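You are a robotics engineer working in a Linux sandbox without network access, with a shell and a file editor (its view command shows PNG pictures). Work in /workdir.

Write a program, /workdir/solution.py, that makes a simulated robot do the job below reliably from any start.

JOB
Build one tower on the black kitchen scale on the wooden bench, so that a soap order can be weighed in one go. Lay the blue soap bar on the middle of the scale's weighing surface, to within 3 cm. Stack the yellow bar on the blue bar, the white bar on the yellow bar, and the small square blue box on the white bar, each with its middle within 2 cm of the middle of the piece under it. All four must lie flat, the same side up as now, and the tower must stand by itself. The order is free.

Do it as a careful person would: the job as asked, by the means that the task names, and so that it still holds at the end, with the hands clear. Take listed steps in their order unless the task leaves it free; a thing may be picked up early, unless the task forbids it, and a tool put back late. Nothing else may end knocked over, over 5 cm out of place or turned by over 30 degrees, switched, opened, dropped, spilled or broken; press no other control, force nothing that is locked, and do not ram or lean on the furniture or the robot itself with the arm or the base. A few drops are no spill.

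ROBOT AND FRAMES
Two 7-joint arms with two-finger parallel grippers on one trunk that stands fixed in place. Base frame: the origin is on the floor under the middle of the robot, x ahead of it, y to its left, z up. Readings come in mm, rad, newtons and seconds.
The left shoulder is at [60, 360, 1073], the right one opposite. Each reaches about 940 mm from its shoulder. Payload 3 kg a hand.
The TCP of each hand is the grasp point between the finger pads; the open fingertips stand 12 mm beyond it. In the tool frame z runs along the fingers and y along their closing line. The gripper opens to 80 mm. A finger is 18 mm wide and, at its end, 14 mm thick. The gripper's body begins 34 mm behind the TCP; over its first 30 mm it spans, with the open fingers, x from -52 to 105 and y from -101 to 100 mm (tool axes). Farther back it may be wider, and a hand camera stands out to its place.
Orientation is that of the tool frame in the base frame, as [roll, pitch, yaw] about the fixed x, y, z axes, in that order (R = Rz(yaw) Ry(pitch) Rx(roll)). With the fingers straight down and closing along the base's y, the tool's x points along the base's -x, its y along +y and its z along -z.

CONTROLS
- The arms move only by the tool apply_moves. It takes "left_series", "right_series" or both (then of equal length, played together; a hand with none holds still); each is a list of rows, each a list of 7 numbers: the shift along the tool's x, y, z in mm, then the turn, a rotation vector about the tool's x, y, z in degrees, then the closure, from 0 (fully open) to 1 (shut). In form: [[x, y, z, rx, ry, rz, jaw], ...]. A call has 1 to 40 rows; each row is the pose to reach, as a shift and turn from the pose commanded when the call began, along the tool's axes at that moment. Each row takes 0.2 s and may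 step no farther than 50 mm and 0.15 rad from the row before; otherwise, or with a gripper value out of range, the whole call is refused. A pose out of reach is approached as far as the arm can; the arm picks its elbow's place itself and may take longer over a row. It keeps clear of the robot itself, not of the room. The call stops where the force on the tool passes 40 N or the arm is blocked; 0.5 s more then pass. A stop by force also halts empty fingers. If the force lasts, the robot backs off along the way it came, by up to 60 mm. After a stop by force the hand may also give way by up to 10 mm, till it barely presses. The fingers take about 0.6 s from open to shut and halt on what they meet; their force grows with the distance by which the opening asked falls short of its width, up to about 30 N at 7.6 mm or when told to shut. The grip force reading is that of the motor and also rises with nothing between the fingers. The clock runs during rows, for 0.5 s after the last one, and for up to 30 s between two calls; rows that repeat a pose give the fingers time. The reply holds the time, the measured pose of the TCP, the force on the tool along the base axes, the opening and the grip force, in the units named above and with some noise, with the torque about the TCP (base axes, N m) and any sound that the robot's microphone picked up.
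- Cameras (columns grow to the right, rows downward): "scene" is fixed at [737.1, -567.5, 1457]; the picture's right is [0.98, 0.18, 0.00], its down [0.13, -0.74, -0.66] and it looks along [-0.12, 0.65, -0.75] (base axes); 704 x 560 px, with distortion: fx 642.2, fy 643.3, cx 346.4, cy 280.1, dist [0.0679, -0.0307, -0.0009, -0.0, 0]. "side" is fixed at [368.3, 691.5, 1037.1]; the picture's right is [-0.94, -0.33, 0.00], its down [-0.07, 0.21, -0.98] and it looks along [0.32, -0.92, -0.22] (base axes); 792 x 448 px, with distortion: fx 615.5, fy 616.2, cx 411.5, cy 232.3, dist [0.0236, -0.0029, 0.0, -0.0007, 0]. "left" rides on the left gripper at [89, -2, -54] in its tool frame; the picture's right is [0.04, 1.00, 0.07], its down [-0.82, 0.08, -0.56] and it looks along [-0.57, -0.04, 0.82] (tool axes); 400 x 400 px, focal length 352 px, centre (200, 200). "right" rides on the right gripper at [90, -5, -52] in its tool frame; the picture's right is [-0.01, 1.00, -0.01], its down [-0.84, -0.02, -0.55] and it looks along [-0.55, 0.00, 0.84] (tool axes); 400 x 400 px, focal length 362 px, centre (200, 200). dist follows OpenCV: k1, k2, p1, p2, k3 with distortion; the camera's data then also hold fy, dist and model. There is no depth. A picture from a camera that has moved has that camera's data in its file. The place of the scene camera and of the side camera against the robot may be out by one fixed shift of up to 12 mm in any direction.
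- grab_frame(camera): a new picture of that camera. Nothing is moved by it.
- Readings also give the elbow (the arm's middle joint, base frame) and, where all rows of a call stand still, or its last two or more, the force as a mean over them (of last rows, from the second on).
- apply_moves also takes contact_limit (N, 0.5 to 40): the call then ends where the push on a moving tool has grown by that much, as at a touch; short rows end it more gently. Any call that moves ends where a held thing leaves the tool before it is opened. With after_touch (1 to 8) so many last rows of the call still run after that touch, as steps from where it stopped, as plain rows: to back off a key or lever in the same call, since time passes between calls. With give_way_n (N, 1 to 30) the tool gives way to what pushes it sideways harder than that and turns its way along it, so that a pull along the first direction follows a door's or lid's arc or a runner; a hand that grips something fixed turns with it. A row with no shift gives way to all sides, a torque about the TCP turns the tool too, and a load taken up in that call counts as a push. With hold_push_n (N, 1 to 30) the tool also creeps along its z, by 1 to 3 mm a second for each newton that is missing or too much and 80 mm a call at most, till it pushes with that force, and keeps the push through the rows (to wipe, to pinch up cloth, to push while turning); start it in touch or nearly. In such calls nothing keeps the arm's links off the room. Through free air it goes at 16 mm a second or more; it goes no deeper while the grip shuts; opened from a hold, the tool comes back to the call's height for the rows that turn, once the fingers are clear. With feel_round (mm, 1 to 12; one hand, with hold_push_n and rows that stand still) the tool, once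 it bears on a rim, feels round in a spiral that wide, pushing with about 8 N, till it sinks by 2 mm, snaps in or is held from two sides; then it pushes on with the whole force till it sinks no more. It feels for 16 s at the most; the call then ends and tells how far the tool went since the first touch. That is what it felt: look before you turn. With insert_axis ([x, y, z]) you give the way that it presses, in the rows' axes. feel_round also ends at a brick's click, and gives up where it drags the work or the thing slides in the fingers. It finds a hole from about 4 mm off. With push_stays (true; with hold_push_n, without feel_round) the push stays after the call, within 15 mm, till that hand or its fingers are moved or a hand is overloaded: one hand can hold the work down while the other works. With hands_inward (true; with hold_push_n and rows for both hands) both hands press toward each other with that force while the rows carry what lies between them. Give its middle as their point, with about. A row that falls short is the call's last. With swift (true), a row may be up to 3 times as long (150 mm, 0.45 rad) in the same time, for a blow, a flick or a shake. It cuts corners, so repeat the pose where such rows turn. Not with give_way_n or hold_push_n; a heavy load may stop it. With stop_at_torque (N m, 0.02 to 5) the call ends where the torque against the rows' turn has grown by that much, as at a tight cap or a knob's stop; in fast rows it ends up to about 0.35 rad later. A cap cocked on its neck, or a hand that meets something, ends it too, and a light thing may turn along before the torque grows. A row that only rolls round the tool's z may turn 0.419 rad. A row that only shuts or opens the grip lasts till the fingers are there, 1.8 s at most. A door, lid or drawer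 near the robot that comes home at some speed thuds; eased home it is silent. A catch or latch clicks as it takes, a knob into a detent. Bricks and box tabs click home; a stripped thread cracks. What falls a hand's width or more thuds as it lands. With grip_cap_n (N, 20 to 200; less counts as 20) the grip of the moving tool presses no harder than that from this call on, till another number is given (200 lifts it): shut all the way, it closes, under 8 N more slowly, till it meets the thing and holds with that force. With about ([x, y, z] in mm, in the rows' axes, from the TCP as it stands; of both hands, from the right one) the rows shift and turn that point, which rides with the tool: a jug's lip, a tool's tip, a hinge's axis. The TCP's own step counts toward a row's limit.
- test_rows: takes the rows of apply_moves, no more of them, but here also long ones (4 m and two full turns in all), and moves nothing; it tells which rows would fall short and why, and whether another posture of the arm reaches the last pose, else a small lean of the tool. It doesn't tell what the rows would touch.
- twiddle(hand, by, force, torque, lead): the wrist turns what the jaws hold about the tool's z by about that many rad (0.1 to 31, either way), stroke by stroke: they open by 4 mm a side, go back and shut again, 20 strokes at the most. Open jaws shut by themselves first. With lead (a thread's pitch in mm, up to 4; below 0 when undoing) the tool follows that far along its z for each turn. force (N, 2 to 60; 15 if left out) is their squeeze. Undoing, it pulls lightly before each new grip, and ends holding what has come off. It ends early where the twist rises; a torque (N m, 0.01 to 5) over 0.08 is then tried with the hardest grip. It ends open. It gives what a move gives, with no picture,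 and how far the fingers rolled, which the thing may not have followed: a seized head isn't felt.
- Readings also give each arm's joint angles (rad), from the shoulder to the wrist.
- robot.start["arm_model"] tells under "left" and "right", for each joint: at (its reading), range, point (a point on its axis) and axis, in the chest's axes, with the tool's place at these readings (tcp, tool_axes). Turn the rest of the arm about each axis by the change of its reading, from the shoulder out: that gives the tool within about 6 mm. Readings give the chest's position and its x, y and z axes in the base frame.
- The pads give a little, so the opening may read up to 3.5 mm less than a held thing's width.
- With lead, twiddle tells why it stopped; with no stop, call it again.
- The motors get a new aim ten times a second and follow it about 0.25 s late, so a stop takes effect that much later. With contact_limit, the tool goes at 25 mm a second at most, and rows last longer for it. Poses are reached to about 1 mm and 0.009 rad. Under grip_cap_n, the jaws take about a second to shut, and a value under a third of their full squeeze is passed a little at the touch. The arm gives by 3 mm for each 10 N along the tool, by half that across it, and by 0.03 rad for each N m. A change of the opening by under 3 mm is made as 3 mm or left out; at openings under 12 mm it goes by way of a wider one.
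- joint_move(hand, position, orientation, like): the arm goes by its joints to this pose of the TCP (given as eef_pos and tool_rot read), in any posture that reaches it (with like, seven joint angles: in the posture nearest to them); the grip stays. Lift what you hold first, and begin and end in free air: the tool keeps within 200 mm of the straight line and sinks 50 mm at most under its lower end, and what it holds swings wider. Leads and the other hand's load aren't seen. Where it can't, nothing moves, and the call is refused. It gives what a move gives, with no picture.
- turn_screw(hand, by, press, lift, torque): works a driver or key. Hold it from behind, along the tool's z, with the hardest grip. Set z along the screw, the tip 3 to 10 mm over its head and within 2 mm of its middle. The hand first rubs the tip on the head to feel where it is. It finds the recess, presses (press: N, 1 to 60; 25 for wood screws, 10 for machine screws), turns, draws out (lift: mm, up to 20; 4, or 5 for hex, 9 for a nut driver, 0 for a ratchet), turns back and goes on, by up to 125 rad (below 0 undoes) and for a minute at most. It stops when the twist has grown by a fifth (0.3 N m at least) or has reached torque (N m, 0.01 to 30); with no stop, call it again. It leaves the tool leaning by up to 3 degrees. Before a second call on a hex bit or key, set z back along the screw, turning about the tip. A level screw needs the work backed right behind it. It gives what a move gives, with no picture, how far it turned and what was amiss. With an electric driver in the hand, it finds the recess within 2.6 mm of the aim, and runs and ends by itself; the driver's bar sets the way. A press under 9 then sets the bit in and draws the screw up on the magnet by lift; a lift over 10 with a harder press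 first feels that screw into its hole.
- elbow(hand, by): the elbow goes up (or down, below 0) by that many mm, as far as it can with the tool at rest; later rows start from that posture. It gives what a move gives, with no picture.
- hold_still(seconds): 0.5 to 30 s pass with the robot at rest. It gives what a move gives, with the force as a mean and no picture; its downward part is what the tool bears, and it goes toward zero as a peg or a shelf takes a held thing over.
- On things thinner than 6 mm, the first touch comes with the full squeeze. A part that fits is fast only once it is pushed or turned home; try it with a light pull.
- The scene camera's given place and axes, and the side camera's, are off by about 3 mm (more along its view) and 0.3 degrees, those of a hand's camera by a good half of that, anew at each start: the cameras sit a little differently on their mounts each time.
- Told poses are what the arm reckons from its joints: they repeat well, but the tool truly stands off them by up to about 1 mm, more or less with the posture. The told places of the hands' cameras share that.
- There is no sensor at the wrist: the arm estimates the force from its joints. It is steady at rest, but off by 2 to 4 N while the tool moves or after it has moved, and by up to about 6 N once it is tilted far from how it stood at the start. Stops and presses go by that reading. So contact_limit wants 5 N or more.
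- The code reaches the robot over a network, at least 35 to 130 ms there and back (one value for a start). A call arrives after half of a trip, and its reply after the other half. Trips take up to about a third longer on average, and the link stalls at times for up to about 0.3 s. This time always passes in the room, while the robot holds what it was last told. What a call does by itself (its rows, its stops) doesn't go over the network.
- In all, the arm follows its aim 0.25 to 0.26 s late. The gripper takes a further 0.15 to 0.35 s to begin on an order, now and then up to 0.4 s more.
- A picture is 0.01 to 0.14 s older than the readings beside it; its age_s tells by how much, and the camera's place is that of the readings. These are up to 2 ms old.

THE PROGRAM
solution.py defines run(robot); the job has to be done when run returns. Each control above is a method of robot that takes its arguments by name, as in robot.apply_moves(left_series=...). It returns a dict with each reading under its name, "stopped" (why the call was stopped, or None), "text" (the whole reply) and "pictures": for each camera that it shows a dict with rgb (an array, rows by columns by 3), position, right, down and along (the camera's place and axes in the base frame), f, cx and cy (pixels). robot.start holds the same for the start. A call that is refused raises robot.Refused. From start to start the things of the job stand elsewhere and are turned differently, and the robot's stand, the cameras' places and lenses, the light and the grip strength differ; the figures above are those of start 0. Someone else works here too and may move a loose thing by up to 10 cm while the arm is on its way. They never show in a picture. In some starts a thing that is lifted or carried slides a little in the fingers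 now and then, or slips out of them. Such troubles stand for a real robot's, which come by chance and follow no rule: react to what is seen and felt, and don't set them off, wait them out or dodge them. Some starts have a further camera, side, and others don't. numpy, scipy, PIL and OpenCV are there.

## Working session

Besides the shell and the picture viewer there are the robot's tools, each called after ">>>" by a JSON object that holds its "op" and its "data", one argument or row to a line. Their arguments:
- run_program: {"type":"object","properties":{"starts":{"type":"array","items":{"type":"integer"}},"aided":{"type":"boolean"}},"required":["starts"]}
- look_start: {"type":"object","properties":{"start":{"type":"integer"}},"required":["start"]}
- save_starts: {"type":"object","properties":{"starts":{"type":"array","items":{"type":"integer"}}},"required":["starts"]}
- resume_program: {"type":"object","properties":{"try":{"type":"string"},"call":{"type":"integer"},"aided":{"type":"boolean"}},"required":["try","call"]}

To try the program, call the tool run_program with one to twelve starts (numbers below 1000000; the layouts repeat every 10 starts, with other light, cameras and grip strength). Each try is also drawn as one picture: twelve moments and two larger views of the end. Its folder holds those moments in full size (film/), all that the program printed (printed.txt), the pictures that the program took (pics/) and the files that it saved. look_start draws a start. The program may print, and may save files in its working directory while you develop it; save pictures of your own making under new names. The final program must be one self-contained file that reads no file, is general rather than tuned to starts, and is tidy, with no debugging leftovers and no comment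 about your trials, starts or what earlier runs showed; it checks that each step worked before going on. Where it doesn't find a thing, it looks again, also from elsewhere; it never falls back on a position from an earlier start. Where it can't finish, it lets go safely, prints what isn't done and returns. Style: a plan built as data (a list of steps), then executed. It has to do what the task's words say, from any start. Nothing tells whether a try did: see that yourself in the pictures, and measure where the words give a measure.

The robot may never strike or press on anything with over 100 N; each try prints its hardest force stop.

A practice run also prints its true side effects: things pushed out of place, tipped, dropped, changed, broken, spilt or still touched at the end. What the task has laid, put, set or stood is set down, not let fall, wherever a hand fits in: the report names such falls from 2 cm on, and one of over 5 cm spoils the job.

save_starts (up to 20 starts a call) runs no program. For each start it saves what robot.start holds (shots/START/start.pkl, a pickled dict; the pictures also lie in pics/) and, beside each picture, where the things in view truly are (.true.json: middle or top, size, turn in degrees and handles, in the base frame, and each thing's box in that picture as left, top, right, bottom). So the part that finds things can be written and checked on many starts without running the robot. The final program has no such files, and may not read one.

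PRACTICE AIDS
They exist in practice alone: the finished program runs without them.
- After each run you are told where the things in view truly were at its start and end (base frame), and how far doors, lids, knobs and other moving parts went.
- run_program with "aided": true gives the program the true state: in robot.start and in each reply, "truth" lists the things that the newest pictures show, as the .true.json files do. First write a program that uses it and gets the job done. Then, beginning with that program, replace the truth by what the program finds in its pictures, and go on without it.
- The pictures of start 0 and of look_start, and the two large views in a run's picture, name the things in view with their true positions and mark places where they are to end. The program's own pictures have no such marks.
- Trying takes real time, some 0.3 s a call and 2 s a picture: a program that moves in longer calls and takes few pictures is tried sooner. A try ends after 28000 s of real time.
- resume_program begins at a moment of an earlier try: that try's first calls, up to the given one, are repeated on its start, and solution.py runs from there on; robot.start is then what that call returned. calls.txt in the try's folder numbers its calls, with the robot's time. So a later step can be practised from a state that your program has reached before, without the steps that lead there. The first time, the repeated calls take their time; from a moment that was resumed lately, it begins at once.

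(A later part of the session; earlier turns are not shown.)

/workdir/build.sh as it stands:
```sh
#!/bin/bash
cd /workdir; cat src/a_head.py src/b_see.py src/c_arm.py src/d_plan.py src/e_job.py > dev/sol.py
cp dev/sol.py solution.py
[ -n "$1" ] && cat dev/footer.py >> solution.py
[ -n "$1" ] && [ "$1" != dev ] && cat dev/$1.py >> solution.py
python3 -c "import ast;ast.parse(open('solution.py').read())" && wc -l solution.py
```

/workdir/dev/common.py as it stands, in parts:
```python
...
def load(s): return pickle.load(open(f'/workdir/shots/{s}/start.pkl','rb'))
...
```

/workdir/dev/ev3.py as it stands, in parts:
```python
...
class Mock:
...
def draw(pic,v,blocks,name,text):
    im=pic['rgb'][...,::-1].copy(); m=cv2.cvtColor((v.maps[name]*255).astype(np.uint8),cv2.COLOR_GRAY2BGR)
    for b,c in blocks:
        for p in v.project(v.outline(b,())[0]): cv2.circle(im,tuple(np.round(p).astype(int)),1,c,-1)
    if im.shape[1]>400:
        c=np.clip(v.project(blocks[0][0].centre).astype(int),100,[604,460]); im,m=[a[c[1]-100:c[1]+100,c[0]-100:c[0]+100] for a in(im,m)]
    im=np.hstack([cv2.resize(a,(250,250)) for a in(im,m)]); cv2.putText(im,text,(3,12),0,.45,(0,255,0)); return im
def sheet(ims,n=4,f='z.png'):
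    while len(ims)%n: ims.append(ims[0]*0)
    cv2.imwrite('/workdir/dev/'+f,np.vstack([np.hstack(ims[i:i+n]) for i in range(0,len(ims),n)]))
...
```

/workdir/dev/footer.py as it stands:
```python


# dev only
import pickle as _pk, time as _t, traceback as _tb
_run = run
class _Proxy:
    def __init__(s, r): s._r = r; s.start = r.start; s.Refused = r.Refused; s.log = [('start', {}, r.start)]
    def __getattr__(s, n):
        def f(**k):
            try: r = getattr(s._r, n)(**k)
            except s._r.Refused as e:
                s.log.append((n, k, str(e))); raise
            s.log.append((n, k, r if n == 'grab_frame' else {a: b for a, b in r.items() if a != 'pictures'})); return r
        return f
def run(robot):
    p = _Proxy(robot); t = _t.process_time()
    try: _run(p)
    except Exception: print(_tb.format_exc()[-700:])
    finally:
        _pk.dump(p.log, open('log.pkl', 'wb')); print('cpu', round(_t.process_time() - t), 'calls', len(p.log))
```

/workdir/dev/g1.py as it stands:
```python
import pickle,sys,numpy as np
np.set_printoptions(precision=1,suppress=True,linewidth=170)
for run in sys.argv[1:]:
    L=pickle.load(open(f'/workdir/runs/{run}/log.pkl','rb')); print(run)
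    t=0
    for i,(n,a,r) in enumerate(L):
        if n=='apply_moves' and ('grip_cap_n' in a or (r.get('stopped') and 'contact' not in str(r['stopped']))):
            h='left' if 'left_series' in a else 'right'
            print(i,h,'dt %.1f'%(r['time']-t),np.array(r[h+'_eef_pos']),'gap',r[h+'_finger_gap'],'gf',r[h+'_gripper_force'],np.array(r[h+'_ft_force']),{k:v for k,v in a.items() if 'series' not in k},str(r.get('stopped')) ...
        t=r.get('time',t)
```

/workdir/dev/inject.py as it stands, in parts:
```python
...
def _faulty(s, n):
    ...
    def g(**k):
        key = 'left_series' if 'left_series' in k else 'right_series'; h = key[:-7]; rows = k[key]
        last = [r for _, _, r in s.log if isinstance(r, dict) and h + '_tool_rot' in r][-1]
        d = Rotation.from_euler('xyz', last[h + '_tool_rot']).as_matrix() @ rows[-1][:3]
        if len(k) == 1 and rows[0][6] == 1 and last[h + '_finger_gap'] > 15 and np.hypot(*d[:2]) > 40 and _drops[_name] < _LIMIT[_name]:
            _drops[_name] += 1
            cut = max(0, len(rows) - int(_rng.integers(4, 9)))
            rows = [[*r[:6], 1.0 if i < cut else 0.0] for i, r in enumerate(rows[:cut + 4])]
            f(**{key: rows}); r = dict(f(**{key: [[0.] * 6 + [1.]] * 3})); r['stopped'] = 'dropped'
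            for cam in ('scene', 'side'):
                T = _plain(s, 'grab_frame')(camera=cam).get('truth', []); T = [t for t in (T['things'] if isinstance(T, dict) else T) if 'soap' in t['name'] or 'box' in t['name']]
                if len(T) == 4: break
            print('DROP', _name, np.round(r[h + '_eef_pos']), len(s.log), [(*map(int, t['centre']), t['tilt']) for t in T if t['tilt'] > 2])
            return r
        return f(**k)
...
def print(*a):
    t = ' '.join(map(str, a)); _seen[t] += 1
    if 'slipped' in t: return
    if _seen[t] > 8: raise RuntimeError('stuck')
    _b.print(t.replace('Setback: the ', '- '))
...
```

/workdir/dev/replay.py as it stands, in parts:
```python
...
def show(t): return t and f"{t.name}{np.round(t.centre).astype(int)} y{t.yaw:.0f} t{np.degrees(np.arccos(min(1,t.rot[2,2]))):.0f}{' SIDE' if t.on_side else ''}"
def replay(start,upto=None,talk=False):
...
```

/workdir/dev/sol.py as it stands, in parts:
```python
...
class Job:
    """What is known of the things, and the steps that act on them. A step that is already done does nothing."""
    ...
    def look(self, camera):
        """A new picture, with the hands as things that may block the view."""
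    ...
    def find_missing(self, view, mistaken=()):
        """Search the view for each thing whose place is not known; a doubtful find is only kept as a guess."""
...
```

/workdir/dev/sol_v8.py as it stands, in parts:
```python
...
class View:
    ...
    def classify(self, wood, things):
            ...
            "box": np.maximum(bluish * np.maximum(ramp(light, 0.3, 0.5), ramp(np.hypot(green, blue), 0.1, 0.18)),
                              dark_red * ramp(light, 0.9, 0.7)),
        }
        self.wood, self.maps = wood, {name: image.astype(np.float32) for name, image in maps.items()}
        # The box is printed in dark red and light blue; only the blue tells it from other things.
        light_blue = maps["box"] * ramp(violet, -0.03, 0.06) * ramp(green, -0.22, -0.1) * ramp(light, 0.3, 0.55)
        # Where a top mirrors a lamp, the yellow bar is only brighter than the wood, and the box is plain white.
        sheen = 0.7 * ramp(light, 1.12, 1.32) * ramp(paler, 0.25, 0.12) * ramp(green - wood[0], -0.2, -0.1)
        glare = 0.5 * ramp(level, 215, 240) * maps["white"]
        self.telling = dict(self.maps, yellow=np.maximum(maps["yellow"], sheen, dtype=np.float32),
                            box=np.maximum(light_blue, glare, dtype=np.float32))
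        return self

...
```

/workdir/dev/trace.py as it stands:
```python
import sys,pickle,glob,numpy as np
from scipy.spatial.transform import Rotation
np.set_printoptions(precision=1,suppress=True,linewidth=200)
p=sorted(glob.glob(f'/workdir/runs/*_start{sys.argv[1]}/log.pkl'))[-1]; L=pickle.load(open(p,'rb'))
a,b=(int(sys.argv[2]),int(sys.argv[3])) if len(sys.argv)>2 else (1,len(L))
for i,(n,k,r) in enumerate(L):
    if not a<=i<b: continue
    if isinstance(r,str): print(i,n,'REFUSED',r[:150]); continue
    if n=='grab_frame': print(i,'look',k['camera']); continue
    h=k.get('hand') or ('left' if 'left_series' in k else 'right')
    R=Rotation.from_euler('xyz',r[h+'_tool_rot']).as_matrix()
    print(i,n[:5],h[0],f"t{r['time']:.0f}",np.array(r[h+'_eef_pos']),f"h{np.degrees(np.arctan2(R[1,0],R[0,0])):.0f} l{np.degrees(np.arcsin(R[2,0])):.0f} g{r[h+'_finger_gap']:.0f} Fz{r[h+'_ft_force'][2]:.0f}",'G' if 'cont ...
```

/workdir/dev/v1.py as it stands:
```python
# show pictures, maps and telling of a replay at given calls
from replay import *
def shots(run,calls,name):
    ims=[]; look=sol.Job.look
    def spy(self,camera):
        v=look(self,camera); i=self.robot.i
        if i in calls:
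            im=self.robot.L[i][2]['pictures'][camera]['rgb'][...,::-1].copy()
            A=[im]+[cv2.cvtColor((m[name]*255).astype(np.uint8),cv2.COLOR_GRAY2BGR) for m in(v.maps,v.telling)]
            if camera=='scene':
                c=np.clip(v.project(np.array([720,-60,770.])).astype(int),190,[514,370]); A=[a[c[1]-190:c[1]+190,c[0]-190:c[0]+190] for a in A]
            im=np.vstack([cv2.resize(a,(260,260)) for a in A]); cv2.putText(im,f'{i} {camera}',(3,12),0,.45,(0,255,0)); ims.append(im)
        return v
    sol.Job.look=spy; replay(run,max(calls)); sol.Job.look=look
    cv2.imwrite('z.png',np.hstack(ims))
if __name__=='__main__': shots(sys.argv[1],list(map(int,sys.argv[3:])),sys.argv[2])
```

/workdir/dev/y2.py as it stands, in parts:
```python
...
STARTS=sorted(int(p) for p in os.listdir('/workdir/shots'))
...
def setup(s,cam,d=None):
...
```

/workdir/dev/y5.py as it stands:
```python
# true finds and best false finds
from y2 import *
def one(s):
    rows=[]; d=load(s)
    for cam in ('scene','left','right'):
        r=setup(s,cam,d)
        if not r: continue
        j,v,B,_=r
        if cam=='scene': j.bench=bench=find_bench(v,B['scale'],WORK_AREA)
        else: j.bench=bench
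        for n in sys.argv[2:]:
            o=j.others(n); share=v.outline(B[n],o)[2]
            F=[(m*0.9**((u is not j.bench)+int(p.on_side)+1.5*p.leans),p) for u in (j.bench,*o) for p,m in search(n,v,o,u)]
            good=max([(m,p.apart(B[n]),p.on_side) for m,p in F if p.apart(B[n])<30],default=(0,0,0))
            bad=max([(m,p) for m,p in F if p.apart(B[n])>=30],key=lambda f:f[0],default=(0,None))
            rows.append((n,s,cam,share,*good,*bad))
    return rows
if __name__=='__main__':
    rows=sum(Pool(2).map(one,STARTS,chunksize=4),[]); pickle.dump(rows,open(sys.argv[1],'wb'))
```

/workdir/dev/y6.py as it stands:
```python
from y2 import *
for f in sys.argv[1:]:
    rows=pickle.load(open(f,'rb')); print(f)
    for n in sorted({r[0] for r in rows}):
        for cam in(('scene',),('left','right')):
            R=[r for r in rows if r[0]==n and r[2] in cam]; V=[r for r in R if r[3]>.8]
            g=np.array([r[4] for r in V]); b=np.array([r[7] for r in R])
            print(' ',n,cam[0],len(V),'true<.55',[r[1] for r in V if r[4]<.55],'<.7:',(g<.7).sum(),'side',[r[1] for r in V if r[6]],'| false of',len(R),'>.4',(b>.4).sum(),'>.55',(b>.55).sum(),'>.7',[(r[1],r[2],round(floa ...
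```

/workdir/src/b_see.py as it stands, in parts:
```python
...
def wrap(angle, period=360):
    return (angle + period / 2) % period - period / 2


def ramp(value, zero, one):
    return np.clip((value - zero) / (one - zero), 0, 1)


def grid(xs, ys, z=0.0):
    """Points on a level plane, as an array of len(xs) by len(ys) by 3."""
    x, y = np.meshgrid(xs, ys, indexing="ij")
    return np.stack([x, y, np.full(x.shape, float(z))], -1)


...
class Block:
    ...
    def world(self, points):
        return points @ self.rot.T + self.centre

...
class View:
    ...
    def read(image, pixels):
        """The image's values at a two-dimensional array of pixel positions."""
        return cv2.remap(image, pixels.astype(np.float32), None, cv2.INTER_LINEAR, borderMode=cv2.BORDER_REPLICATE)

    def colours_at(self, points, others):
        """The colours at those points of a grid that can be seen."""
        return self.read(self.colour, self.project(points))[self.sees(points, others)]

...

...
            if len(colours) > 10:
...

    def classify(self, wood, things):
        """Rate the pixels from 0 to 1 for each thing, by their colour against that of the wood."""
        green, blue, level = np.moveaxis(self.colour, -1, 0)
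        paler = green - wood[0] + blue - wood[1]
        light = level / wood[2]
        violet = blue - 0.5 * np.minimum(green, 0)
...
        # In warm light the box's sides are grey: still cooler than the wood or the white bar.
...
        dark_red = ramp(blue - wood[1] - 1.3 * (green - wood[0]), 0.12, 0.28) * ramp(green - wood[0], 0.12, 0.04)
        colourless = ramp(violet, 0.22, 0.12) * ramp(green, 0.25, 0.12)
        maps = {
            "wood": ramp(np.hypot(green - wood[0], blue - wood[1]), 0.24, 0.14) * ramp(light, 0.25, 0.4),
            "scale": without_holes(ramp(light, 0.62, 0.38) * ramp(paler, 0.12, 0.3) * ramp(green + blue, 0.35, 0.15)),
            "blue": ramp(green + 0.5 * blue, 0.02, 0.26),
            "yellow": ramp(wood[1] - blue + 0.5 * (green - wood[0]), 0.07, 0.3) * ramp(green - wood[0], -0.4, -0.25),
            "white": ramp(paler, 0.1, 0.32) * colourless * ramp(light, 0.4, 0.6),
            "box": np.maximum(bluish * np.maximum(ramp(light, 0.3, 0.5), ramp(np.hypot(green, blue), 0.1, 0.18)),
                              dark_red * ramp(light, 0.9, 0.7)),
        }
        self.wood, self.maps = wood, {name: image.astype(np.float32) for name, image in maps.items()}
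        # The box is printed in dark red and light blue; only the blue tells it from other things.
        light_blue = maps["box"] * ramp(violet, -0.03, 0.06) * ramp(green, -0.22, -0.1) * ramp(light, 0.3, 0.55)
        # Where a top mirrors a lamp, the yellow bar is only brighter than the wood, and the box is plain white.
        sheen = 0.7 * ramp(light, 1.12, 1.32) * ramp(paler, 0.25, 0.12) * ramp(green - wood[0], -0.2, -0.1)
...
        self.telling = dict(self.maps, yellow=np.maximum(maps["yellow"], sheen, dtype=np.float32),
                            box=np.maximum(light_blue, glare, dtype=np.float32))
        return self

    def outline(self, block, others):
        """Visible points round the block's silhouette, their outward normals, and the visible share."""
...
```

```bash
cd /workdir && python - <<'E'
p='src/b_see.py'; s=open(p).read()
old=s[s.index('    def classify'):s.index('        dark_red =')]
new='''    def top_colour(self, name, things, default):
        """The typical colour of a thing's top, or the default if too little of it shows."""
        for named in (thing for thing in things if thing.name == name):
            top = named.world(grid(np.linspace(-0.4, 0.4, 15), np.linspace(-0.35, 0.35, 9), 0.5) * named.size)
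            colours = self.colours_at(top, [thing for thing in things if thing is not named])
            if len(colours) > 10:
                return np.median(colours, 0)
        return default

    def classify(self, wood, things):
        """Rate the pixels from 0 to 1 for each thing, by their colour against that of the wood."""
        green, blue, level = np.moveaxis(self.colour, -1, 0)
        paler = green - wood[0] + blue - wood[1]
        light = level / wood[2]
        violet = blue - 0.5 * np.minimum(green, 0)
        white = self.top_colour("white", things, wood)
        # In warm light the box's sides are grey: still cooler than the wood or the white bar.
        cool = ramp(blue - max(wood[1] + 0.2, white[1]), 0.08, 0.2)
        pink = ramp(green - wood[0], 0.08, -0.02) * ramp(light, 0.7, 0.9)
        bluish = cool * (1 - pink) * ramp(green - blue, 0.16, 0.06) * ramp(green, 0.37, 0.27)
'''
s=s.replace(old,new)
old='glare = 0.5 * ramp(level, 215, 240) * maps["white"]'
assert old in s
s=s.replace(old,'glare = 0.5 * ramp(level - max(205, white[2]), 10, 35) * maps["white"]')
open(p,'w').write(s)
E
./build.sh; cd dev; export OMP_NUM_THREADS=1; time python y5.py b_v9.pkl box; python y6.py b_v9.pkl
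```

```text
1447 solution.py
b_v9.pkl
  box scene 290 true<.55 [51] <.7: 23 side [14, 17, 66, 85, 104, 907, 986] | false of 333 >.4 76 >.55 29 >.7 [(984, 'scene', 0.72, 0.94)]
  box left 276 true<.55 [] <.7: 0 side [950] | false of 656 >.4 22 >.55 3 >.7 []
real	4m43.369s
user	9m9.335s
sys	0m1.514s
```

```bash
cd /workdir/dev && cat > b2.py <<'E'
from y2 import *
rows=pickle.load(open(sys.argv[1],'rb')); ims=[]
for r in sorted(rows,key=lambda r:-r[7])[:9]+sorted([r for r in rows if r[2]!='scene'],key=lambda r:-r[7])[:3]:
    j,v,B,p=setup(r[1],r[2]); v.maps=v.telling
    ims.append(draw(p,v,[(r[8],(0,0,255))],r[0],f'{r[1]} {r[2]} {r[7]:.2f} s{int(r[8].on_side)} z{r[8].foot-j.bench.top:.0f}'))
sheet(ims,3)
E
python b2.py b_v9.pkl
```

```text
(no output)
```

View /workdir/dev/z.png

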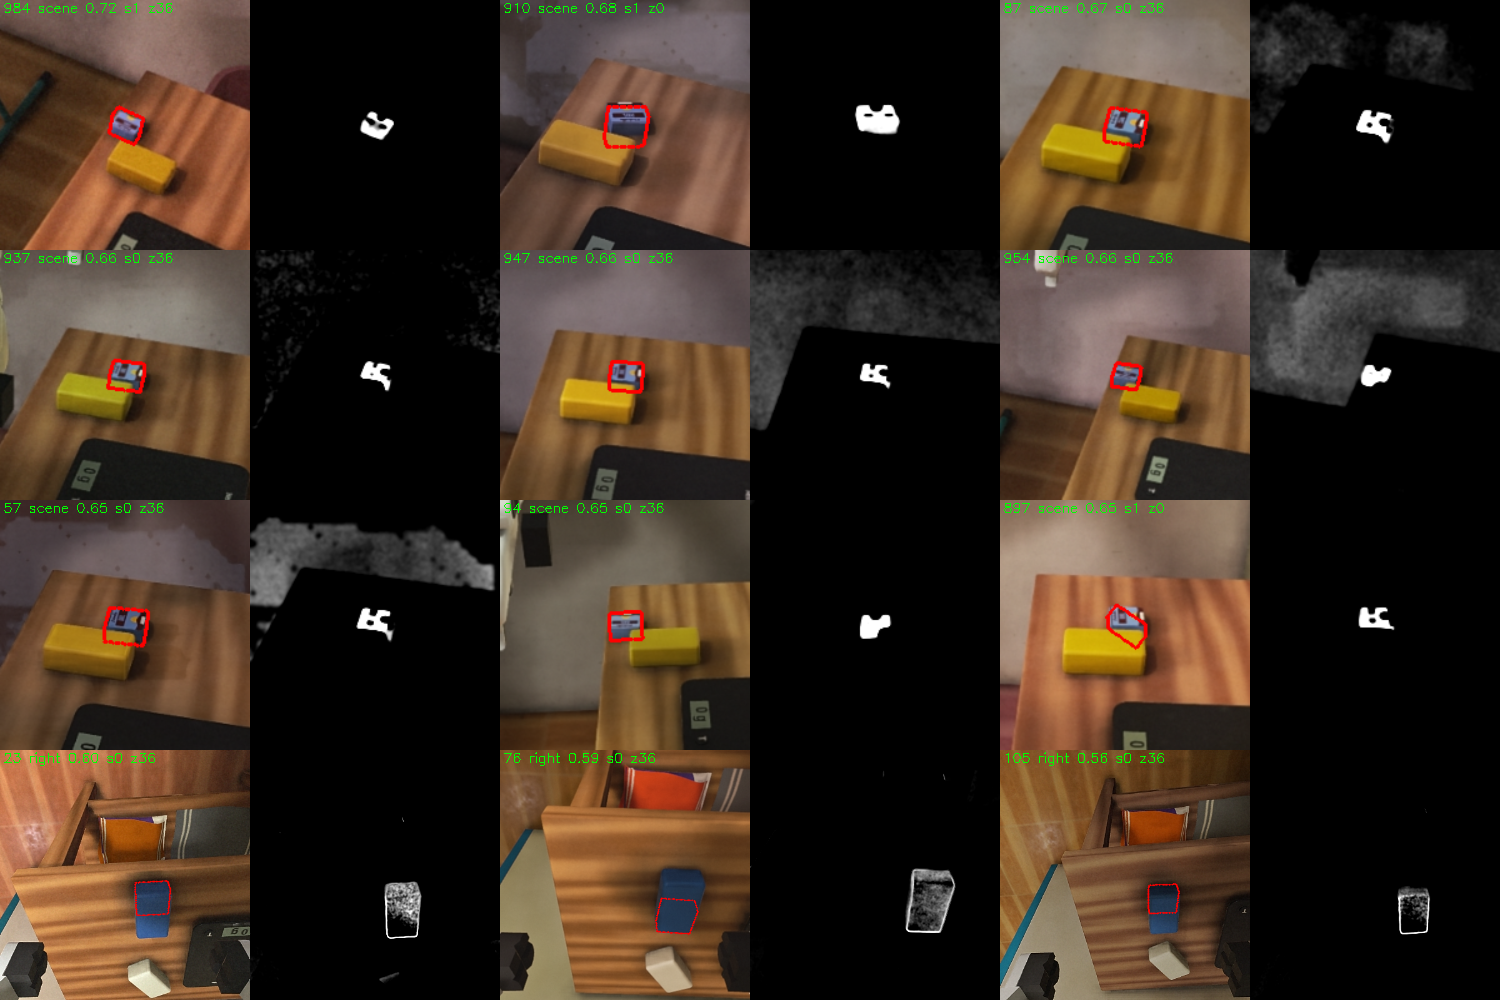

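```bash
cd /workdir/dev; export OMP_NUM_THREADS=1; (python y5.py w_v9.pkl white blue yellow; python y6.py w_v9.pkl) > w.txt 2>&1; cat > s1.py <<'E'
from y2 import *
def one(s):
    d=load(s); B=world(s)
    if len(B)<5: return None
    m=Mock(d); m.pic=d['pictures']['scene']; j=Job(m); v=j.look('scene'); j.find_missing(v)
    share={n:v.outline(B[n],[o for o in B.values() if o.name!=n])[2] for n in B}
    if 'scale' not in j.things: return f'{s} no scale share {share["scale"]:.2f}'
    sh=B['scale'].centre-j.things['scale'].centre
    e={n:np.linalg.norm(j.things[n].centre+sh-B[n].centre) for n in j.things}
    bad={n:(round(x),round(share[n],2)) for n,x in e.items() if x>20}
    dy=wrap(j.things['scale'].yaw-B['scale'].yaw)
    wall=j.bench.world(np.array([j.bench.size[0]/2,0,0]))-j.things['scale'].centre
    wall=wall@j.bench.rot[:,0]
    if bad or np.abs(sh).max()>30 or abs(dy)>4 or not 185<wall<260: return f'{s} {sh} {bad} {dy:.0f} wall {wall:.0f} share {share["scale"]:.2f}'
for r in Pool(2).map(one,STARTS,chunksize=4):
    if r: print(r)
E
python s1.py >> w.txt 2>&1; cat w.txt
```

```text
Still running in the background as job /tmp/bash_jobs.1000/11e036dea033 (pid 10851).
```

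```bash
cd /workdir/dev; cat w.txt; ps aux | grep python | head
```

```text
w_v9.pkl
  blue scene 314 true<.55 [] <.7: 0 side [] | false of 333 >.4 21 >.55 3 >.7 []
  blue left 283 true<.55 [] <.7: 0 side [] | false of 656 >.4 3 >.55 0 >.7 []
  white scene 327 true<.55 [] <.7: 0 side [] | false of 333 >.4 121 >.55 22 >.7 [(34, 'scene', 0.74, 1.0)]
  white left 256 true<.55 [] <.7: 0 side [] | false of 656 >.4 144 >.55 20 >.7 [(820, 'right', 0.74, 0.42), (924, 'right', 0.77, 0.89)]
  yellow scene 315 true<.55 [] <.7: 0 side [] | false of 333 >.4 50 >.55 7 >.7 []
  yellow left 289 true<.55 [] <.7: 0 side [] | false of 656 >.4 21 >.55 0 >.7 []
agent    11393  0.0  0.0   4320  2648 ?        S    17:29   0:00 grep python
```

```bash
cd /workdir/dev; python b2.py w_v9.pkl; while pgrep -u $(id -u) -f "python3.13 s1.py" >/dev/null; do sleep 5; done; tail -n +8 w.txt
```

```text
25 [-6.09  7.66 -9.2 ] {} 1 wall 289 share 1.00
78 [0.07 7.98 2.83] {} 0 wall 168 share 1.00
819 no scale share 0.42
820 [ 11.   -14.81 -33.25] {} -0 wall 215 share 0.63
831 [  4.14 -14.48  -8.87] {} 1 wall 399 share 0.70
834 [  4.09 -25.33  30.85] {} -0 wall 229 share 1.00
899 [-4.08  0.13 -6.53] {} 0 wall 400 share 0.66
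910 no scale share 1.00
916 no scale share 0.65
931 [ -3.13 -34.87 -17.45] {} -0 wall 209 share 1.00
937 [ -6.34  31.53 -18.38] {} -0 wall 210 share 1.00
950 [-0.88 -6.9  -6.45] {} 0 wall 342 share 1.00
956 no scale share 0.47
976 [-0.87 -3.68  2.54] {} -0 wall 399 share 1.00
979 [-18.54  30.24 -20.03] {} -0 wall 285 share 0.97
500009 [ -3.75  19.78 -10.69] {} 1 wall 313 share 0.97
500019 [ 20.55 -31.66 -11.86] {} 0 wall 216 share 1.00
825619 [-50.25 -20.56  61.93] {'white': (38, np.float64(1.0)), 'box': (61, np.float64(1.0))} -86 wall 192 share 0.44
```

View /workdir/dev/z.png

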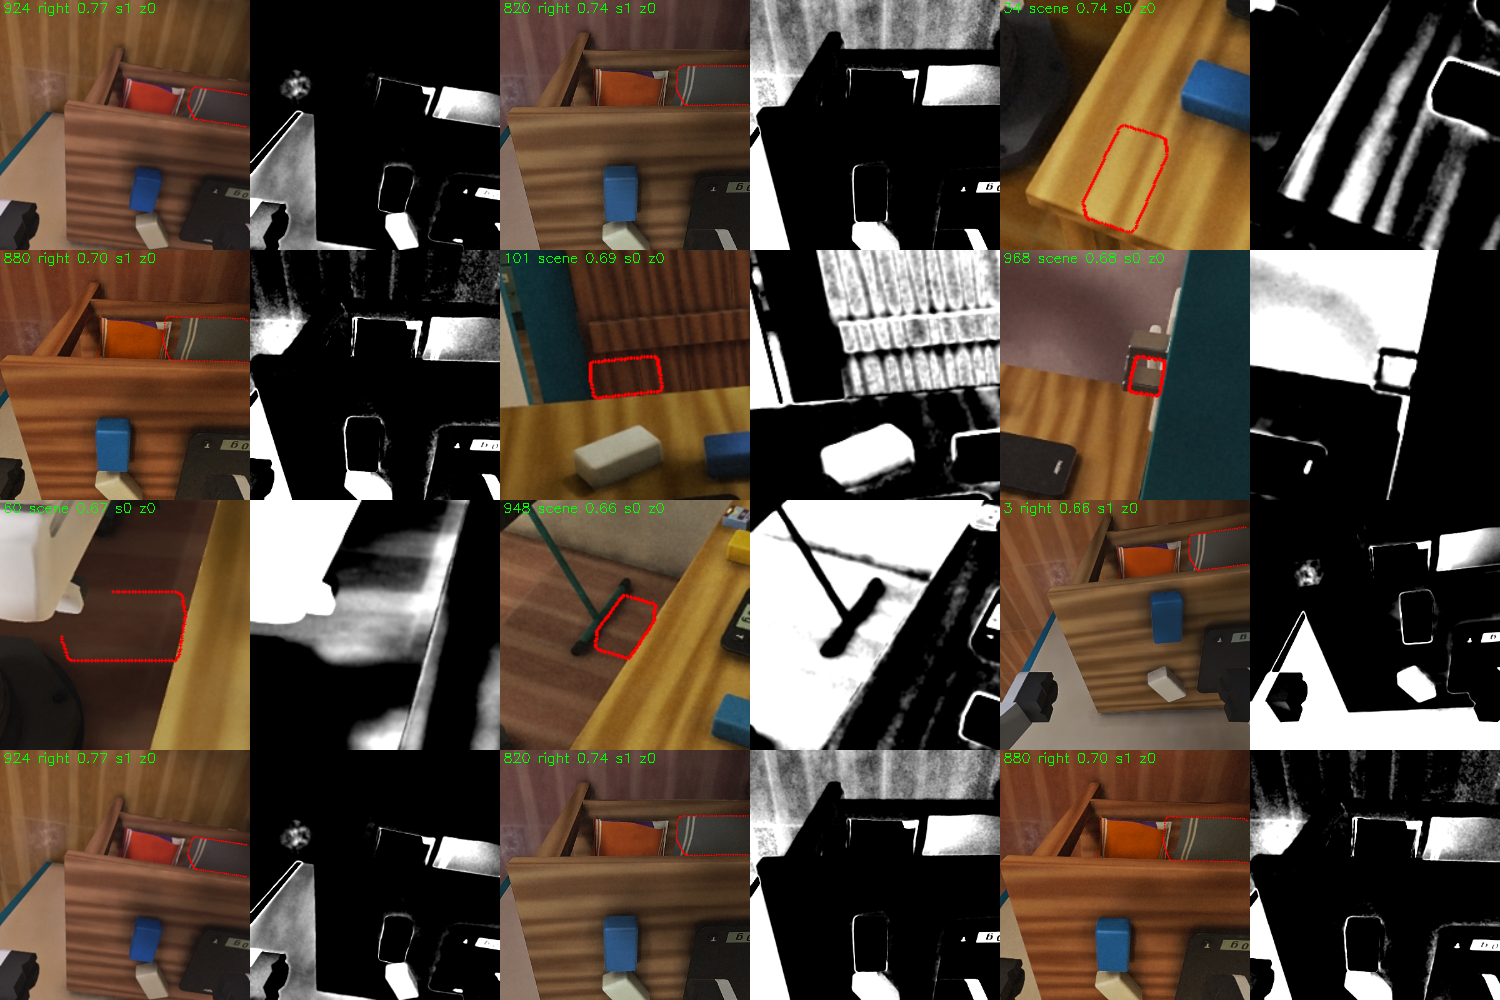

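```bash
cd /workdir && cp -r src src_v9 && ./build.sh dev
```

```text
1467 solution.py
```

>>> {"op": "run_program", "data": {
  "starts": [910,834,931,979,976,950,820,844]
}}

```text
start 910: the program ran to its end; ended at 263 s after 143 calls; force stops 1, the hardest at 40 N; side effects: none; picture: runs/045_start910/film.png
truly, at the start (base frame, mm): laundry soap bar middle [729.0, -247.0, 768.0], turned -176.0 degrees; kitchen scale pan top [808.0, -29.0, 768.0], turned -86.0 degrees; laundry soap bar middle [629.0, 121.0, 768.0], turned -176.0 degrees; laundry soap bar middle [853.0, -227.0, 768.0], turned -146.0 degrees; laundry blue box middle [641.0, 218.0, 760.0], turned -149.0 degrees; kitchen scale middle [790.0, -30.0, 759.0], turned -86.0 degrees; kitchen scale tare button middle [708.0, -91.0, 769.0], slid to -0.0 (shut 0.0, open 2.0)
truly, at the end (base frame, mm): laundry soap bar middle [810.0, -28.0, 786.0], turned -177.0 degrees; kitchen scale pan top [808.0, -29.0, 768.0], turned -86.0 degrees; laundry soap bar middle [807.0, -29.0, 822.0], turned -177.0 degrees; laundry soap bar middle [810.0, -27.0, 858.0], turned -177.0 degrees; laundry blue box middle [807.0, -27.0, 886.0], turned -176.0 degrees
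truly, parts that move: kitchen scale tare button slides from 0 (shut) to 2 (open) mm: -0 at the start, -0 to -0 on the way, -0 at the end
Setback: the blue bar is not where it was expected.
The blue bar lies 1 mm from its place on the kitchen scale.
The yellow bar lies 1 mm from its place on the blue bar.
The white bar lies 0 mm from its place on the yellow bar.
The blue box lies 1 mm from its place on the white bar.
cpu 16 calls 144

start 834: the program ran to its end; ended at 325 s after 195 calls; force stops 0; side effects: none; picture: runs/045_start834/film.png
truly, at the start (base frame, mm): laundry soap bar middle [709.0, -332.0, 770.0], turned 176.0 degrees; kitchen scale pan top [795.0, -139.0, 770.0], turned -94.0 degrees; laundry soap bar middle [659.0, 40.0, 770.0], turned 176.0 degrees; laundry soap bar middle [850.0, -297.0, 770.0], turned -154.0 degrees; laundry blue box middle [606.0, 123.0, 762.0], turned 174.0 degrees; kitchen scale tare button middle [687.0, -187.0, 771.0], slid to -0.0 (shut 0.0, open 2.0); kitchen scale middle [777.0, -138.0, 761.0], turned -94.0 degrees
truly, at the end (base frame, mm): laundry soap bar middle [796.0, -137.0, 788.0], turned 177.0 degrees; kitchen scale pan top [795.0, -139.0, 770.0], turned -94.0 degrees; laundry soap bar middle [794.0, -137.0, 824.0], turned 176.0 degrees; laundry soap bar middle [792.0, -137.0, 860.0], turned 177.0 degrees; laundry blue box middle [792.0, -137.0, 888.0], turned 177.0 degrees; kitchen scale tare button middle [687.0, -187.0, 771.0], slid to -0.0 (shut 0.0, open 2.0)
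truly, parts that move: kitchen scale tare button slides from 0 (shut) to 2 (open) mm: -0 at the start, -0 to -0 on the way, -0 at the end
Setback: the blue bar is not where it was expected.
Setback: the piece slipped out of the fingers.
Setback: the piece slipped out of the fingers.
The blue bar lies 2 mm from its place on the kitchen scale.
The yellow bar lies 1 mm from its place on the blue bar.
The white bar lies 2 mm from its place on the yellow bar.
The blue box lies 0 mm from its place on the white bar.
cpu 19 calls 196

start 931: the program ran to its end; ended at 368 s after 205 calls; force stops 0; side effects: none; picture: runs/045_start931/film.png
truly, at the start (base frame, mm): laundry soap bar middle [636.0, -212.0, 776.0], turned 178.0 degrees; kitchen scale pan top [785.0, -50.0, 776.0], turned -92.0 degrees; laundry soap bar middle [678.0, 147.0, 776.0], turned 178.0 degrees; laundry soap bar middle [794.0, -240.0, 776.0], turned -152.0 degrees; laundry blue box middle [583.0, 231.0, 768.0], turned 125.0 degrees; kitchen scale tare button middle [679.0, -101.0, 777.0], slid to -0.0 (shut 0.0, open 2.0); kitchen scale middle [767.0, -49.0, 767.0], turned -92.0 degrees
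truly, at the end (base frame, mm): laundry soap bar middle [786.0, -50.0, 794.0], turned 178.0 degrees; kitchen scale pan top [785.0, -50.0, 776.0], turned -92.0 degrees; laundry soap bar middle [786.0, -50.0, 830.0], turned 178.0 degrees; laundry soap bar middle [786.0, -51.0, 866.0], turned 178.0 degrees; laundry blue box middle [787.0, -52.0, 894.0], turned 88.0 degrees; kitchen scale tare button middle [679.0, -101.0, 777.0], slid to -0.0 (shut 0.0, open 2.0)
truly, parts that move: kitchen scale tare button slides from 0 (shut) to 2 (open) mm: -0 at the start, -0 to -0 on the way, -0 at the end
Setback: the blue bar is not where it was expected.
Setback: the blue bar is not where it was expected.
Setback: the piece slipped out of the fingers.
The blue bar lies 1 mm from its place on the kitchen scale.
The yellow bar lies 1 mm from its place on the blue bar.
The white bar lies 1 mm from its place on the yellow bar.
The blue box lies 1 mm from its place on the white bar.
cpu 17 calls 206

start 979: the program ran to its end; ended at 187 s after 109 calls; force stops 0; side effects: none; picture: runs/045_start979/film.png
truly, at the start (base frame, mm): laundry soap bar middle [572.0, -152.0, 773.0], turned -179.0 degrees; kitchen scale pan top [761.0, -22.0, 773.0], turned -89.0 degrees; laundry soap bar middle [640.0, 156.0, 773.0], turned -179.0 degrees; laundry soap bar middle [828.0, -178.0, 773.0], turned -149.0 degrees; laundry blue box middle [561.0, 278.0, 765.0], turned 144.0 degrees; kitchen scale tare button middle [658.0, -79.0, 774.0], slid to -0.0 (shut 0.0, open 2.0); kitchen scale middle [743.0, -22.0, 764.0], turned -89.0 degrees
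truly, at the end (base frame, mm): laundry soap bar middle [762.0, -24.0, 791.0], turned -179.0 degrees; kitchen scale pan top [761.0, -22.0, 773.0], turned -89.0 degrees; laundry soap bar middle [761.0, -25.0, 827.0], turned -179.0 degrees; laundry soap bar middle [761.0, -25.0, 863.0], turned -179.0 degrees; laundry blue box middle [761.0, -26.0, 891.0], turned 91.0 degrees
truly, parts that move: kitchen scale tare button slides from 0 (shut) to 2 (open) mm: -0 at the start, -0 to -0 on the way, -0 at the end
The blue bar lies 1 mm from its place on the kitchen scale.
The yellow bar lies 1 mm from its place on the blue bar.
The white bar lies 1 mm from its place on the yellow bar.
The blue box lies 1 mm from its place on the white bar.
cpu 11 calls 110

start 976: the program ran to its end; ended at 185 s after 109 calls; force stops 0; side effects: none; picture: runs/045_start976/film.png
truly, at the start (base frame, mm): laundry soap bar middle [632.0, -278.0, 762.0], turned 177.0 degrees; kitchen scale pan top [761.0, -86.0, 762.0], turned -93.0 degrees; laundry soap bar middle [598.0, 84.0, 762.0], turned 177.0 degrees; laundry soap bar middle [811.0, -276.0, 762.0], turned -153.0 degrees; laundry blue box middle [581.0, 193.0, 754.0], turned -45.0 degrees; kitchen scale tare button middle [654.0, -135.0, 763.0], slid to -0.0 (shut 0.0, open 2.0); kitchen scale middle [743.0, -85.0, 753.0], turned -93.0 degrees
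truly, at the end (base frame, mm): laundry soap bar middle [762.0, -88.0, 780.0], turned 177.0 degrees; kitchen scale pan top [761.0, -86.0, 762.0], turned -93.0 degrees; laundry soap bar middle [759.0, -87.0, 816.0], turned 177.0 degrees; laundry soap bar middle [761.0, -88.0, 852.0], turned 176.0 degrees; laundry blue box middle [759.0, -88.0, 880.0], turned -93.0 degrees; kitchen scale tare button middle [654.0, -135.0, 763.0], slid to -0.0 (shut 0.0, open 2.0)
truly, parts that move: kitchen scale tare button slides from 0 (shut) to 2 (open) mm: -0 at the start, -0 to -0 on the way, -0 at the end
The blue bar lies 2 mm from its place on the kitchen scale.
The yellow bar lies 1 mm from its place on the blue bar.
The white bar lies 1 mm from its place on the yellow bar.
The blue box lies 0 mm from its place on the white bar.
cpu 13 calls 110

start 950: the program ran to its end; ended at 267 s after 160 calls; force stops 2, the hardest at 40 N; side effects: none; picture: runs/045_start950/film.png
truly, at the start (base frame, mm): laundry soap bar middle [729.0, -247.0, 768.0], turned -176.0 degrees; kitchen scale pan top [808.0, -29.0, 768.0], turned -86.0 degrees; laundry soap bar middle [629.0, 122.0, 768.0], turned -176.0 degrees; laundry soap bar middle [853.0, -226.0, 768.0], turned -146.0 degrees; laundry blue box middle [641.0, 219.0, 760.0], turned -149.0 degrees; kitchen scale tare button middle [708.0, -91.0, 769.0], slid to -0.0 (shut 0.0, open 2.0); kitchen scale middle [790.0, -30.0, 759.0], turned -86.0 degrees
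truly, at the end (base frame, mm): laundry soap bar middle [810.0, -28.0, 786.0], turned -176.0 degrees; kitchen scale pan top [808.0, -29.0, 768.0], turned -86.0 degrees; laundry soap bar middle [809.0, -28.0, 822.0], turned -176.0 degrees; laundry soap bar middle [807.0, -28.0, 858.0], turned -176.0 degrees; laundry blue box middle [806.0, -28.0, 886.0], turned -176.0 degrees
truly, parts that move: kitchen scale tare button slides from 0 (shut) to 2 (open) mm: -0 at the start, -0 to -0 on the way, -0 at the end; laundry light switch turns from -8 (shut) to 8 (open) degrees: 8 at the start, 8 to 8 on the way, 8 at the end
Setback: the yellow bar does not lie well.
Setback: the yellow bar had to be moved aside first.
The blue bar lies 1 mm from its place on the kitchen scale.
The yellow bar lies 1 mm from its place on the blue bar.
The white bar lies 1 mm from its place on the yellow bar.
The blue box lies 2 mm from its place on the white bar.
cpu 14 calls 161

start 820: the program ran to its end; ended at 243 s after 151 calls; force stops 0; side effects: none; picture: runs/045_start820/film.png
truly, at the start (base frame, mm): laundry soap bar middle [729.0, -247.0, 768.0], turned -176.0 degrees; kitchen scale pan top [808.0, -29.0, 768.0], turned -86.0 degrees; laundry soap bar middle [629.0, 121.0, 768.0], turned -176.0 degrees; laundry soap bar middle [853.0, -227.0, 768.0], turned -146.0 degrees; laundry blue box middle [641.0, 218.0, 760.0], turned -149.0 degrees; kitchen scale tare button middle [708.0, -91.0, 769.0], slid to -0.0 (shut 0.0, open 2.0); kitchen scale middle [790.0, -30.0, 759.0], turned -86.0 degrees
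truly, at the end (base frame, mm): laundry soap bar middle [812.0, -29.0, 786.0], turned -176.0 degrees; kitchen scale pan top [808.0, -29.0, 768.0], turned -86.0 degrees; laundry soap bar middle [810.0, -27.0, 822.0], turned -176.0 degrees; laundry soap bar middle [811.0, -29.0, 858.0], turned -176.0 degrees; laundry blue box middle [808.0, -26.0, 886.0], turned -176.0 degrees
truly, parts that move: kitchen scale tare button slides from 0 (shut) to 2 (open) mm: -0 at the start, -0 to -0 on the way, -0 at the end
Setback: the piece slipped out of the fingers.
Setback: the piece slipped out of the fingers.
The blue bar lies 3 mm from its place on the kitchen scale.
The yellow bar lies 2 mm from its place on the blue bar.
The white bar lies 3 mm from its place on the yellow bar.
The blue box lies 2 mm from its place on the white bar.
cpu 15 calls 152

start 844: the program ran to its end; ended at 359 s after 199 calls; force stops 0; side effects: none; picture: runs/045_start844/film.png
truly, at the start (base frame, mm): laundry soap bar middle [709.0, -332.0, 770.0], turned 176.0 degrees; kitchen scale pan top [795.0, -139.0, 770.0], turned -94.0 degrees; laundry soap bar middle [659.0, 40.0, 770.0], turned 176.0 degrees; laundry soap bar middle [850.0, -297.0, 770.0], turned -154.0 degrees; laundry blue box middle [606.0, 123.0, 762.0], turned 174.0 degrees; kitchen scale middle [777.0, -138.0, 761.0], turned -94.0 degrees; kitchen scale tare button middle [687.0, -187.0, 771.0], slid to -0.0 (shut 0.0, open 2.0)
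truly, at the end (base frame, mm): laundry soap bar middle [797.0, -139.0, 788.0], turned 176.0 degrees; kitchen scale pan top [795.0, -139.0, 770.0], turned -94.0 degrees; laundry soap bar middle [795.0, -139.0, 824.0], turned 176.0 degrees; laundry soap bar middle [796.0, -139.0, 860.0], turned 176.0 degrees; laundry blue box middle [795.0, -138.0, 888.0], turned 175.0 degrees; kitchen scale tare button middle [687.0, -187.0, 771.0], slid to -0.0 (shut 0.0, open 2.0)
truly, parts that move: kitchen scale tare button slides from 0 (shut) to 2 (open) mm: -0 at the start, -0 to -0 on the way, -0 at the end
Setback: the blue bar is not where it was expected.
The blue bar lies 1 mm from its place on the kitchen scale.
The yellow bar lies 2 mm from its place on the blue bar.
The white bar lies 1 mm from its place on the yellow bar.
The blue box lies 0 mm from its place on the white bar.
cpu 17 calls 200
```

```bash
cd /workdir/dev && python g1.py 045_start950 045_start910 | grep -E "^0|40 N" | cut -c1-200; python replay.py 045_start950 2>&1 | cut -c1-160 | tail -n +5 | head -30; python trace.py 950 50 95
```

```text
045_start950
14 right dt 0.6 [810.2 -28.9 785. ] gap 5.0 gf 0.1 [2.2 1.2 1.7] {'contact_limit': 6} stopped in row 1 (right hand): the force on the tool passed its limit at 40 N (the reading
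15 right dt 0.6 [810.1 -29.  784. ] gap 0.0 gf 0.0 [1.4 0.4 1. ] {'contact_limit': 6} stopped in row 1 (right hand): the force on the tool passed its limit at 40 N (the reading
045_start910
33 right dt 4.4 [810.  -28.7 783.1] gap 9.9 gf 0.0 [-0.3 -0.4 -0.3] {'contact_limit': 6} stopped in row 19 (right hand): the force on the tool passed its limit at 40 N (the readin
20   find blue blue[ 726 -247  770] y4 t0 1.0
20   find yellow yellow[622 125 770] y5 t0 0.97
20   find white white[ 850 -227  770] y34 t0 1.0
20   find box box[639 217 762] y34 t0 0.92
Setback: the yellow bar does not lie well.
Setback: the yellow bar had to be moved aside first.
The blue bar lies 1 mm from its place on the kitchen scale.
The yellow bar lies 1 mm from its place on the blue bar.
The white bar lies 1 mm from its place on the yellow bar.
The blue box lies 2 mm from its place on the white bar.
scale[789 -30 761] y4 t0 [219.83 167.56  18.  ]
blue[807 -29 788] y4 t0 [100.01  55.33  36.  ]
yellow[806 -29 824] y4 t0 [98.39 53.72 36.  ]
white[805 -29 860] y4 t0 [98.64 54.39 36.  ]
box[806 -30 888] y4 t0 [45.73 45.12 20.  ]
50 apply l t92 [627.7 120.  774.1] h4 l20 g71 Fz1 G  
51 apply l t94 [628.1 119.4 773.6] h4 l20 g55 Fz1   
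52 apply l t95 [627.4 120.  847.2] h4 l20 g55 Fz-3   
53 apply l t98 [806.7 -28.6 849.2] h4 l20 g55 Fz-1   
54 look scene
55 apply l t99 [806.9 -29.4 848.7] h4 l20 g55 Fz-2   
56 apply l t101 [807.5 -28.9 834.6] h3 l20 g55 Fz-2 G  
57 apply l t103 [806.7 -29.2 827.4] h4 l20 g55 Fz1 G  stopped in row 9 (left hand): the force on the tool changed 
58 apply l t104 [807.1 -29.4 827.4] h4 l20 g55 Fz2 G  stopped in row 3 (left hand): the force on the tool changed 
59 apply l t106 [807.  -29.4 827.4] h4 l20 g71 Fz1   
60 apply l t108 [769.2 -30.8 930.4] h4 l20 g71 Fz-1   
61 look left
62 apply l t112 [ 447.8  389.7 1022.1] h4 l0 g71 Fz-1   
63 joint l t113 [ 449.9  391.1 1022.3] h7 l0 g71 Fz0  [-0.1 -0.4 -0.   2.6 -0.   0.9 -3.1] 
64 look scene
65 look scene
66 look scene
67 joint r t115 [ 449.5 -391.2 1022.1] h-7 l0 g80 Fz2  [ 0.4 -0.5 -0.5  2.6 -0.3  1.  -2.9] 
68 apply r t116 [ 449.8 -391.1 1022.2] h-7 l0 g80 Fz1   
69 apply r t120 [747.5 -34.  988.8] h4 l20 g80 Fz1   
70 look right
71 apply r t122 [785.4 -31.6 884.1] h3 l20 g80 Fz1   
72 look right
73 apply r t123 [789.2 -30.7 875.1] h3 l20 g80 Fz1   
74 apply r t126 [806.3 -29.7 827.3] h4 l20 g80 Fz1 G  
75 apply r t128 [806.3 -29.7 827.1] h4 l20 g55 Fz1   
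76 apply r t128 [806.2 -30.3 846.9] h4 l20 g55 Fz-2   
77 apply r t131 [ 721.  -204.3  849.4] h4 l20 g55 Fz-2   
78 apply r t132 [ 720.9 -204.6  848.6] h3 l20 g55 Fz-3   
79 apply r t137 [ 720.7 -205.4  781. ] h4 l20 g55 Fz-1 G  
80 apply r t140 [ 721.2 -204.4  772.8] h4 l20 g55 Fz1 G  stopped in row 9 (right hand): the force on the tool changed
81 apply r t141 [ 720.7 -204.5  772.8] h4 l20 g55 Fz1 G  stopped in row 4 (right hand): the force on the tool changed
82 apply r t142 [ 720.7 -204.5  772.9] h4 l20 g80 Fz1   
83 apply r t145 [ 683.6 -208.   876.5] h4 l20 g80 Fz1   
84 look right
85 apply r t147 [ 449.9 -391.3 1020.2] h4 l0 g80 Fz1   
86 joint r t149 [ 449.3 -391.  1021.9] h-7 l0 g80 Fz2  [-0.1 -0.4 -0.   2.6 -0.   0.9 -3.1] 
87 look scene
88 joint r t151 [ 449.5 -390.8 1021.4] h-7 l0 g80 Fz2  [ 0.6 -0.5 -0.7  2.6 -0.4  1.  -2.8] 
89 apply r t154 [741.5 -29.8 967.7] h-0 l20 g80 Fz0   
90 look right
91 apply r t158 [ 449.6 -391.6 1021.1] h-0 l0 g80 Fz-0   
92 joint r t160 [ 449.5 -391.3 1021.5] h-7 l0 g80 Fz1  [-0.1 -0.4 -0.   2.6 -0.   0.9 -3.1] 
93 look scene
94 joint r t162 [ 449.5 -391.5 1021.9] h-7 l0 g80 Fz1  [ 0.4 -0.5 -0.5  2.6 -0.3  0.9 -2.9] 
```

```bash
cd /workdir/dev && python trace.py 950 8 18; cat > g2.py <<'E'
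from replay import *
fo=sol.Job.follow; lo=sol.Job.locate
def follow(self,t,v,o):
    r=fo(self,t,v,o)
    if r is not t or t.name=='blue': print(self.robot.i,'follow',show(t),'shown',show(self.shown.get(t)),'->',show(r))
    return r
sol.Job.follow=follow
j,r=replay('045_start950',95)
for i in(13,14,15): print(r.L[i][2]['stopped']); print(np.round(r.L[i][1]['right_series'][0],2))
E
python g2.py | cut -c1-330; python v1.py 045_start950 blue 42 54 64 87 >/dev/null
```

```text
8 look right
9 apply r t25 [755.5 -19.7 924.1] h-0 l20 g80 Fz2   
10 look right
11 apply r t27 [755.1 -20.  923.1] h-0 l20 g0 Fz1   
12 apply r t29 [810.3 -29.1 799.3] h0 l20 g0 Fz0   
13 apply r t33 [810.2 -28.6 783.2] h0 l20 g0 Fz3 G  stopped in row 19 (right hand): the force on the tool change
14 apply r t34 [810.2 -28.9 785. ] h-0 l20 g5 Fz2 G  stopped in row 1 (right hand): the force on the tool passed 
15 apply r t34 [810.1 -29.  784. ] h-0 l20 g0 Fz1 G  stopped in row 1 (right hand): the force on the tool passed 
16 apply r t36 [785.4 -29.5 849.6] h0 l20 g0 Fz-0   
17 apply r t39 [ 449.1 -390.8 1022. ] h-0 l0 g0 Fz1   
42 follow blue[807 -29 788] y4 t0 shown blue[805 -23 788] y1 t0 -> blue[807 -29 788] y4 t0
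54 follow blue[807 -29 788] y4 t0 shown blue[805 -23 788] y1 t0 -> blue[809 -36 788] y2 t0
64 follow blue[807 -29 788] y4 t0 shown blue[805 -23 788] y1 t0 -> blue[812 -71 788] y5 t0
Setback: the yellow bar does not lie well.
65 follow blue[812 -71 788] y5 t0 shown blue[811 -65 788] y4 t0 -> blue[812 -71 788] y5 t0
87 follow blue[812 -71 788] y5 t0 shown blue[811 -65 788] y4 t0 -> blue[807 -29 788] y1 t0
Setback: the yellow bar had to be moved aside first.
93 follow blue[807 -29 788] y4 t0 shown blue[805 -24 788] y2 t0 -> blue[807 -29 788] y4 t0
end 95 
stopped in row 19 (right hand): the force on the tool changed by as much as was asked; the commanded pose now lies on the row's line, as far along as the tool got
[-0.35 -0.01  0.94  0.01 -0.01  0.    1.  ]
stopped in row 1 (right hand): the force on the tool passed its limit at 40 N (the readings are from after the stop); the commanded pose is now the measured one
[-0.34  0.01  0.93 -0.    0.   -0.    1.  ]
stopped in row 1 (right hand): the force on the tool passed its limit at 40 N (the readings are from after the stop); the commanded pose is now the measured one
[-0.34  0.    0.93 -0.01  0.   -0.    1.  ]
```

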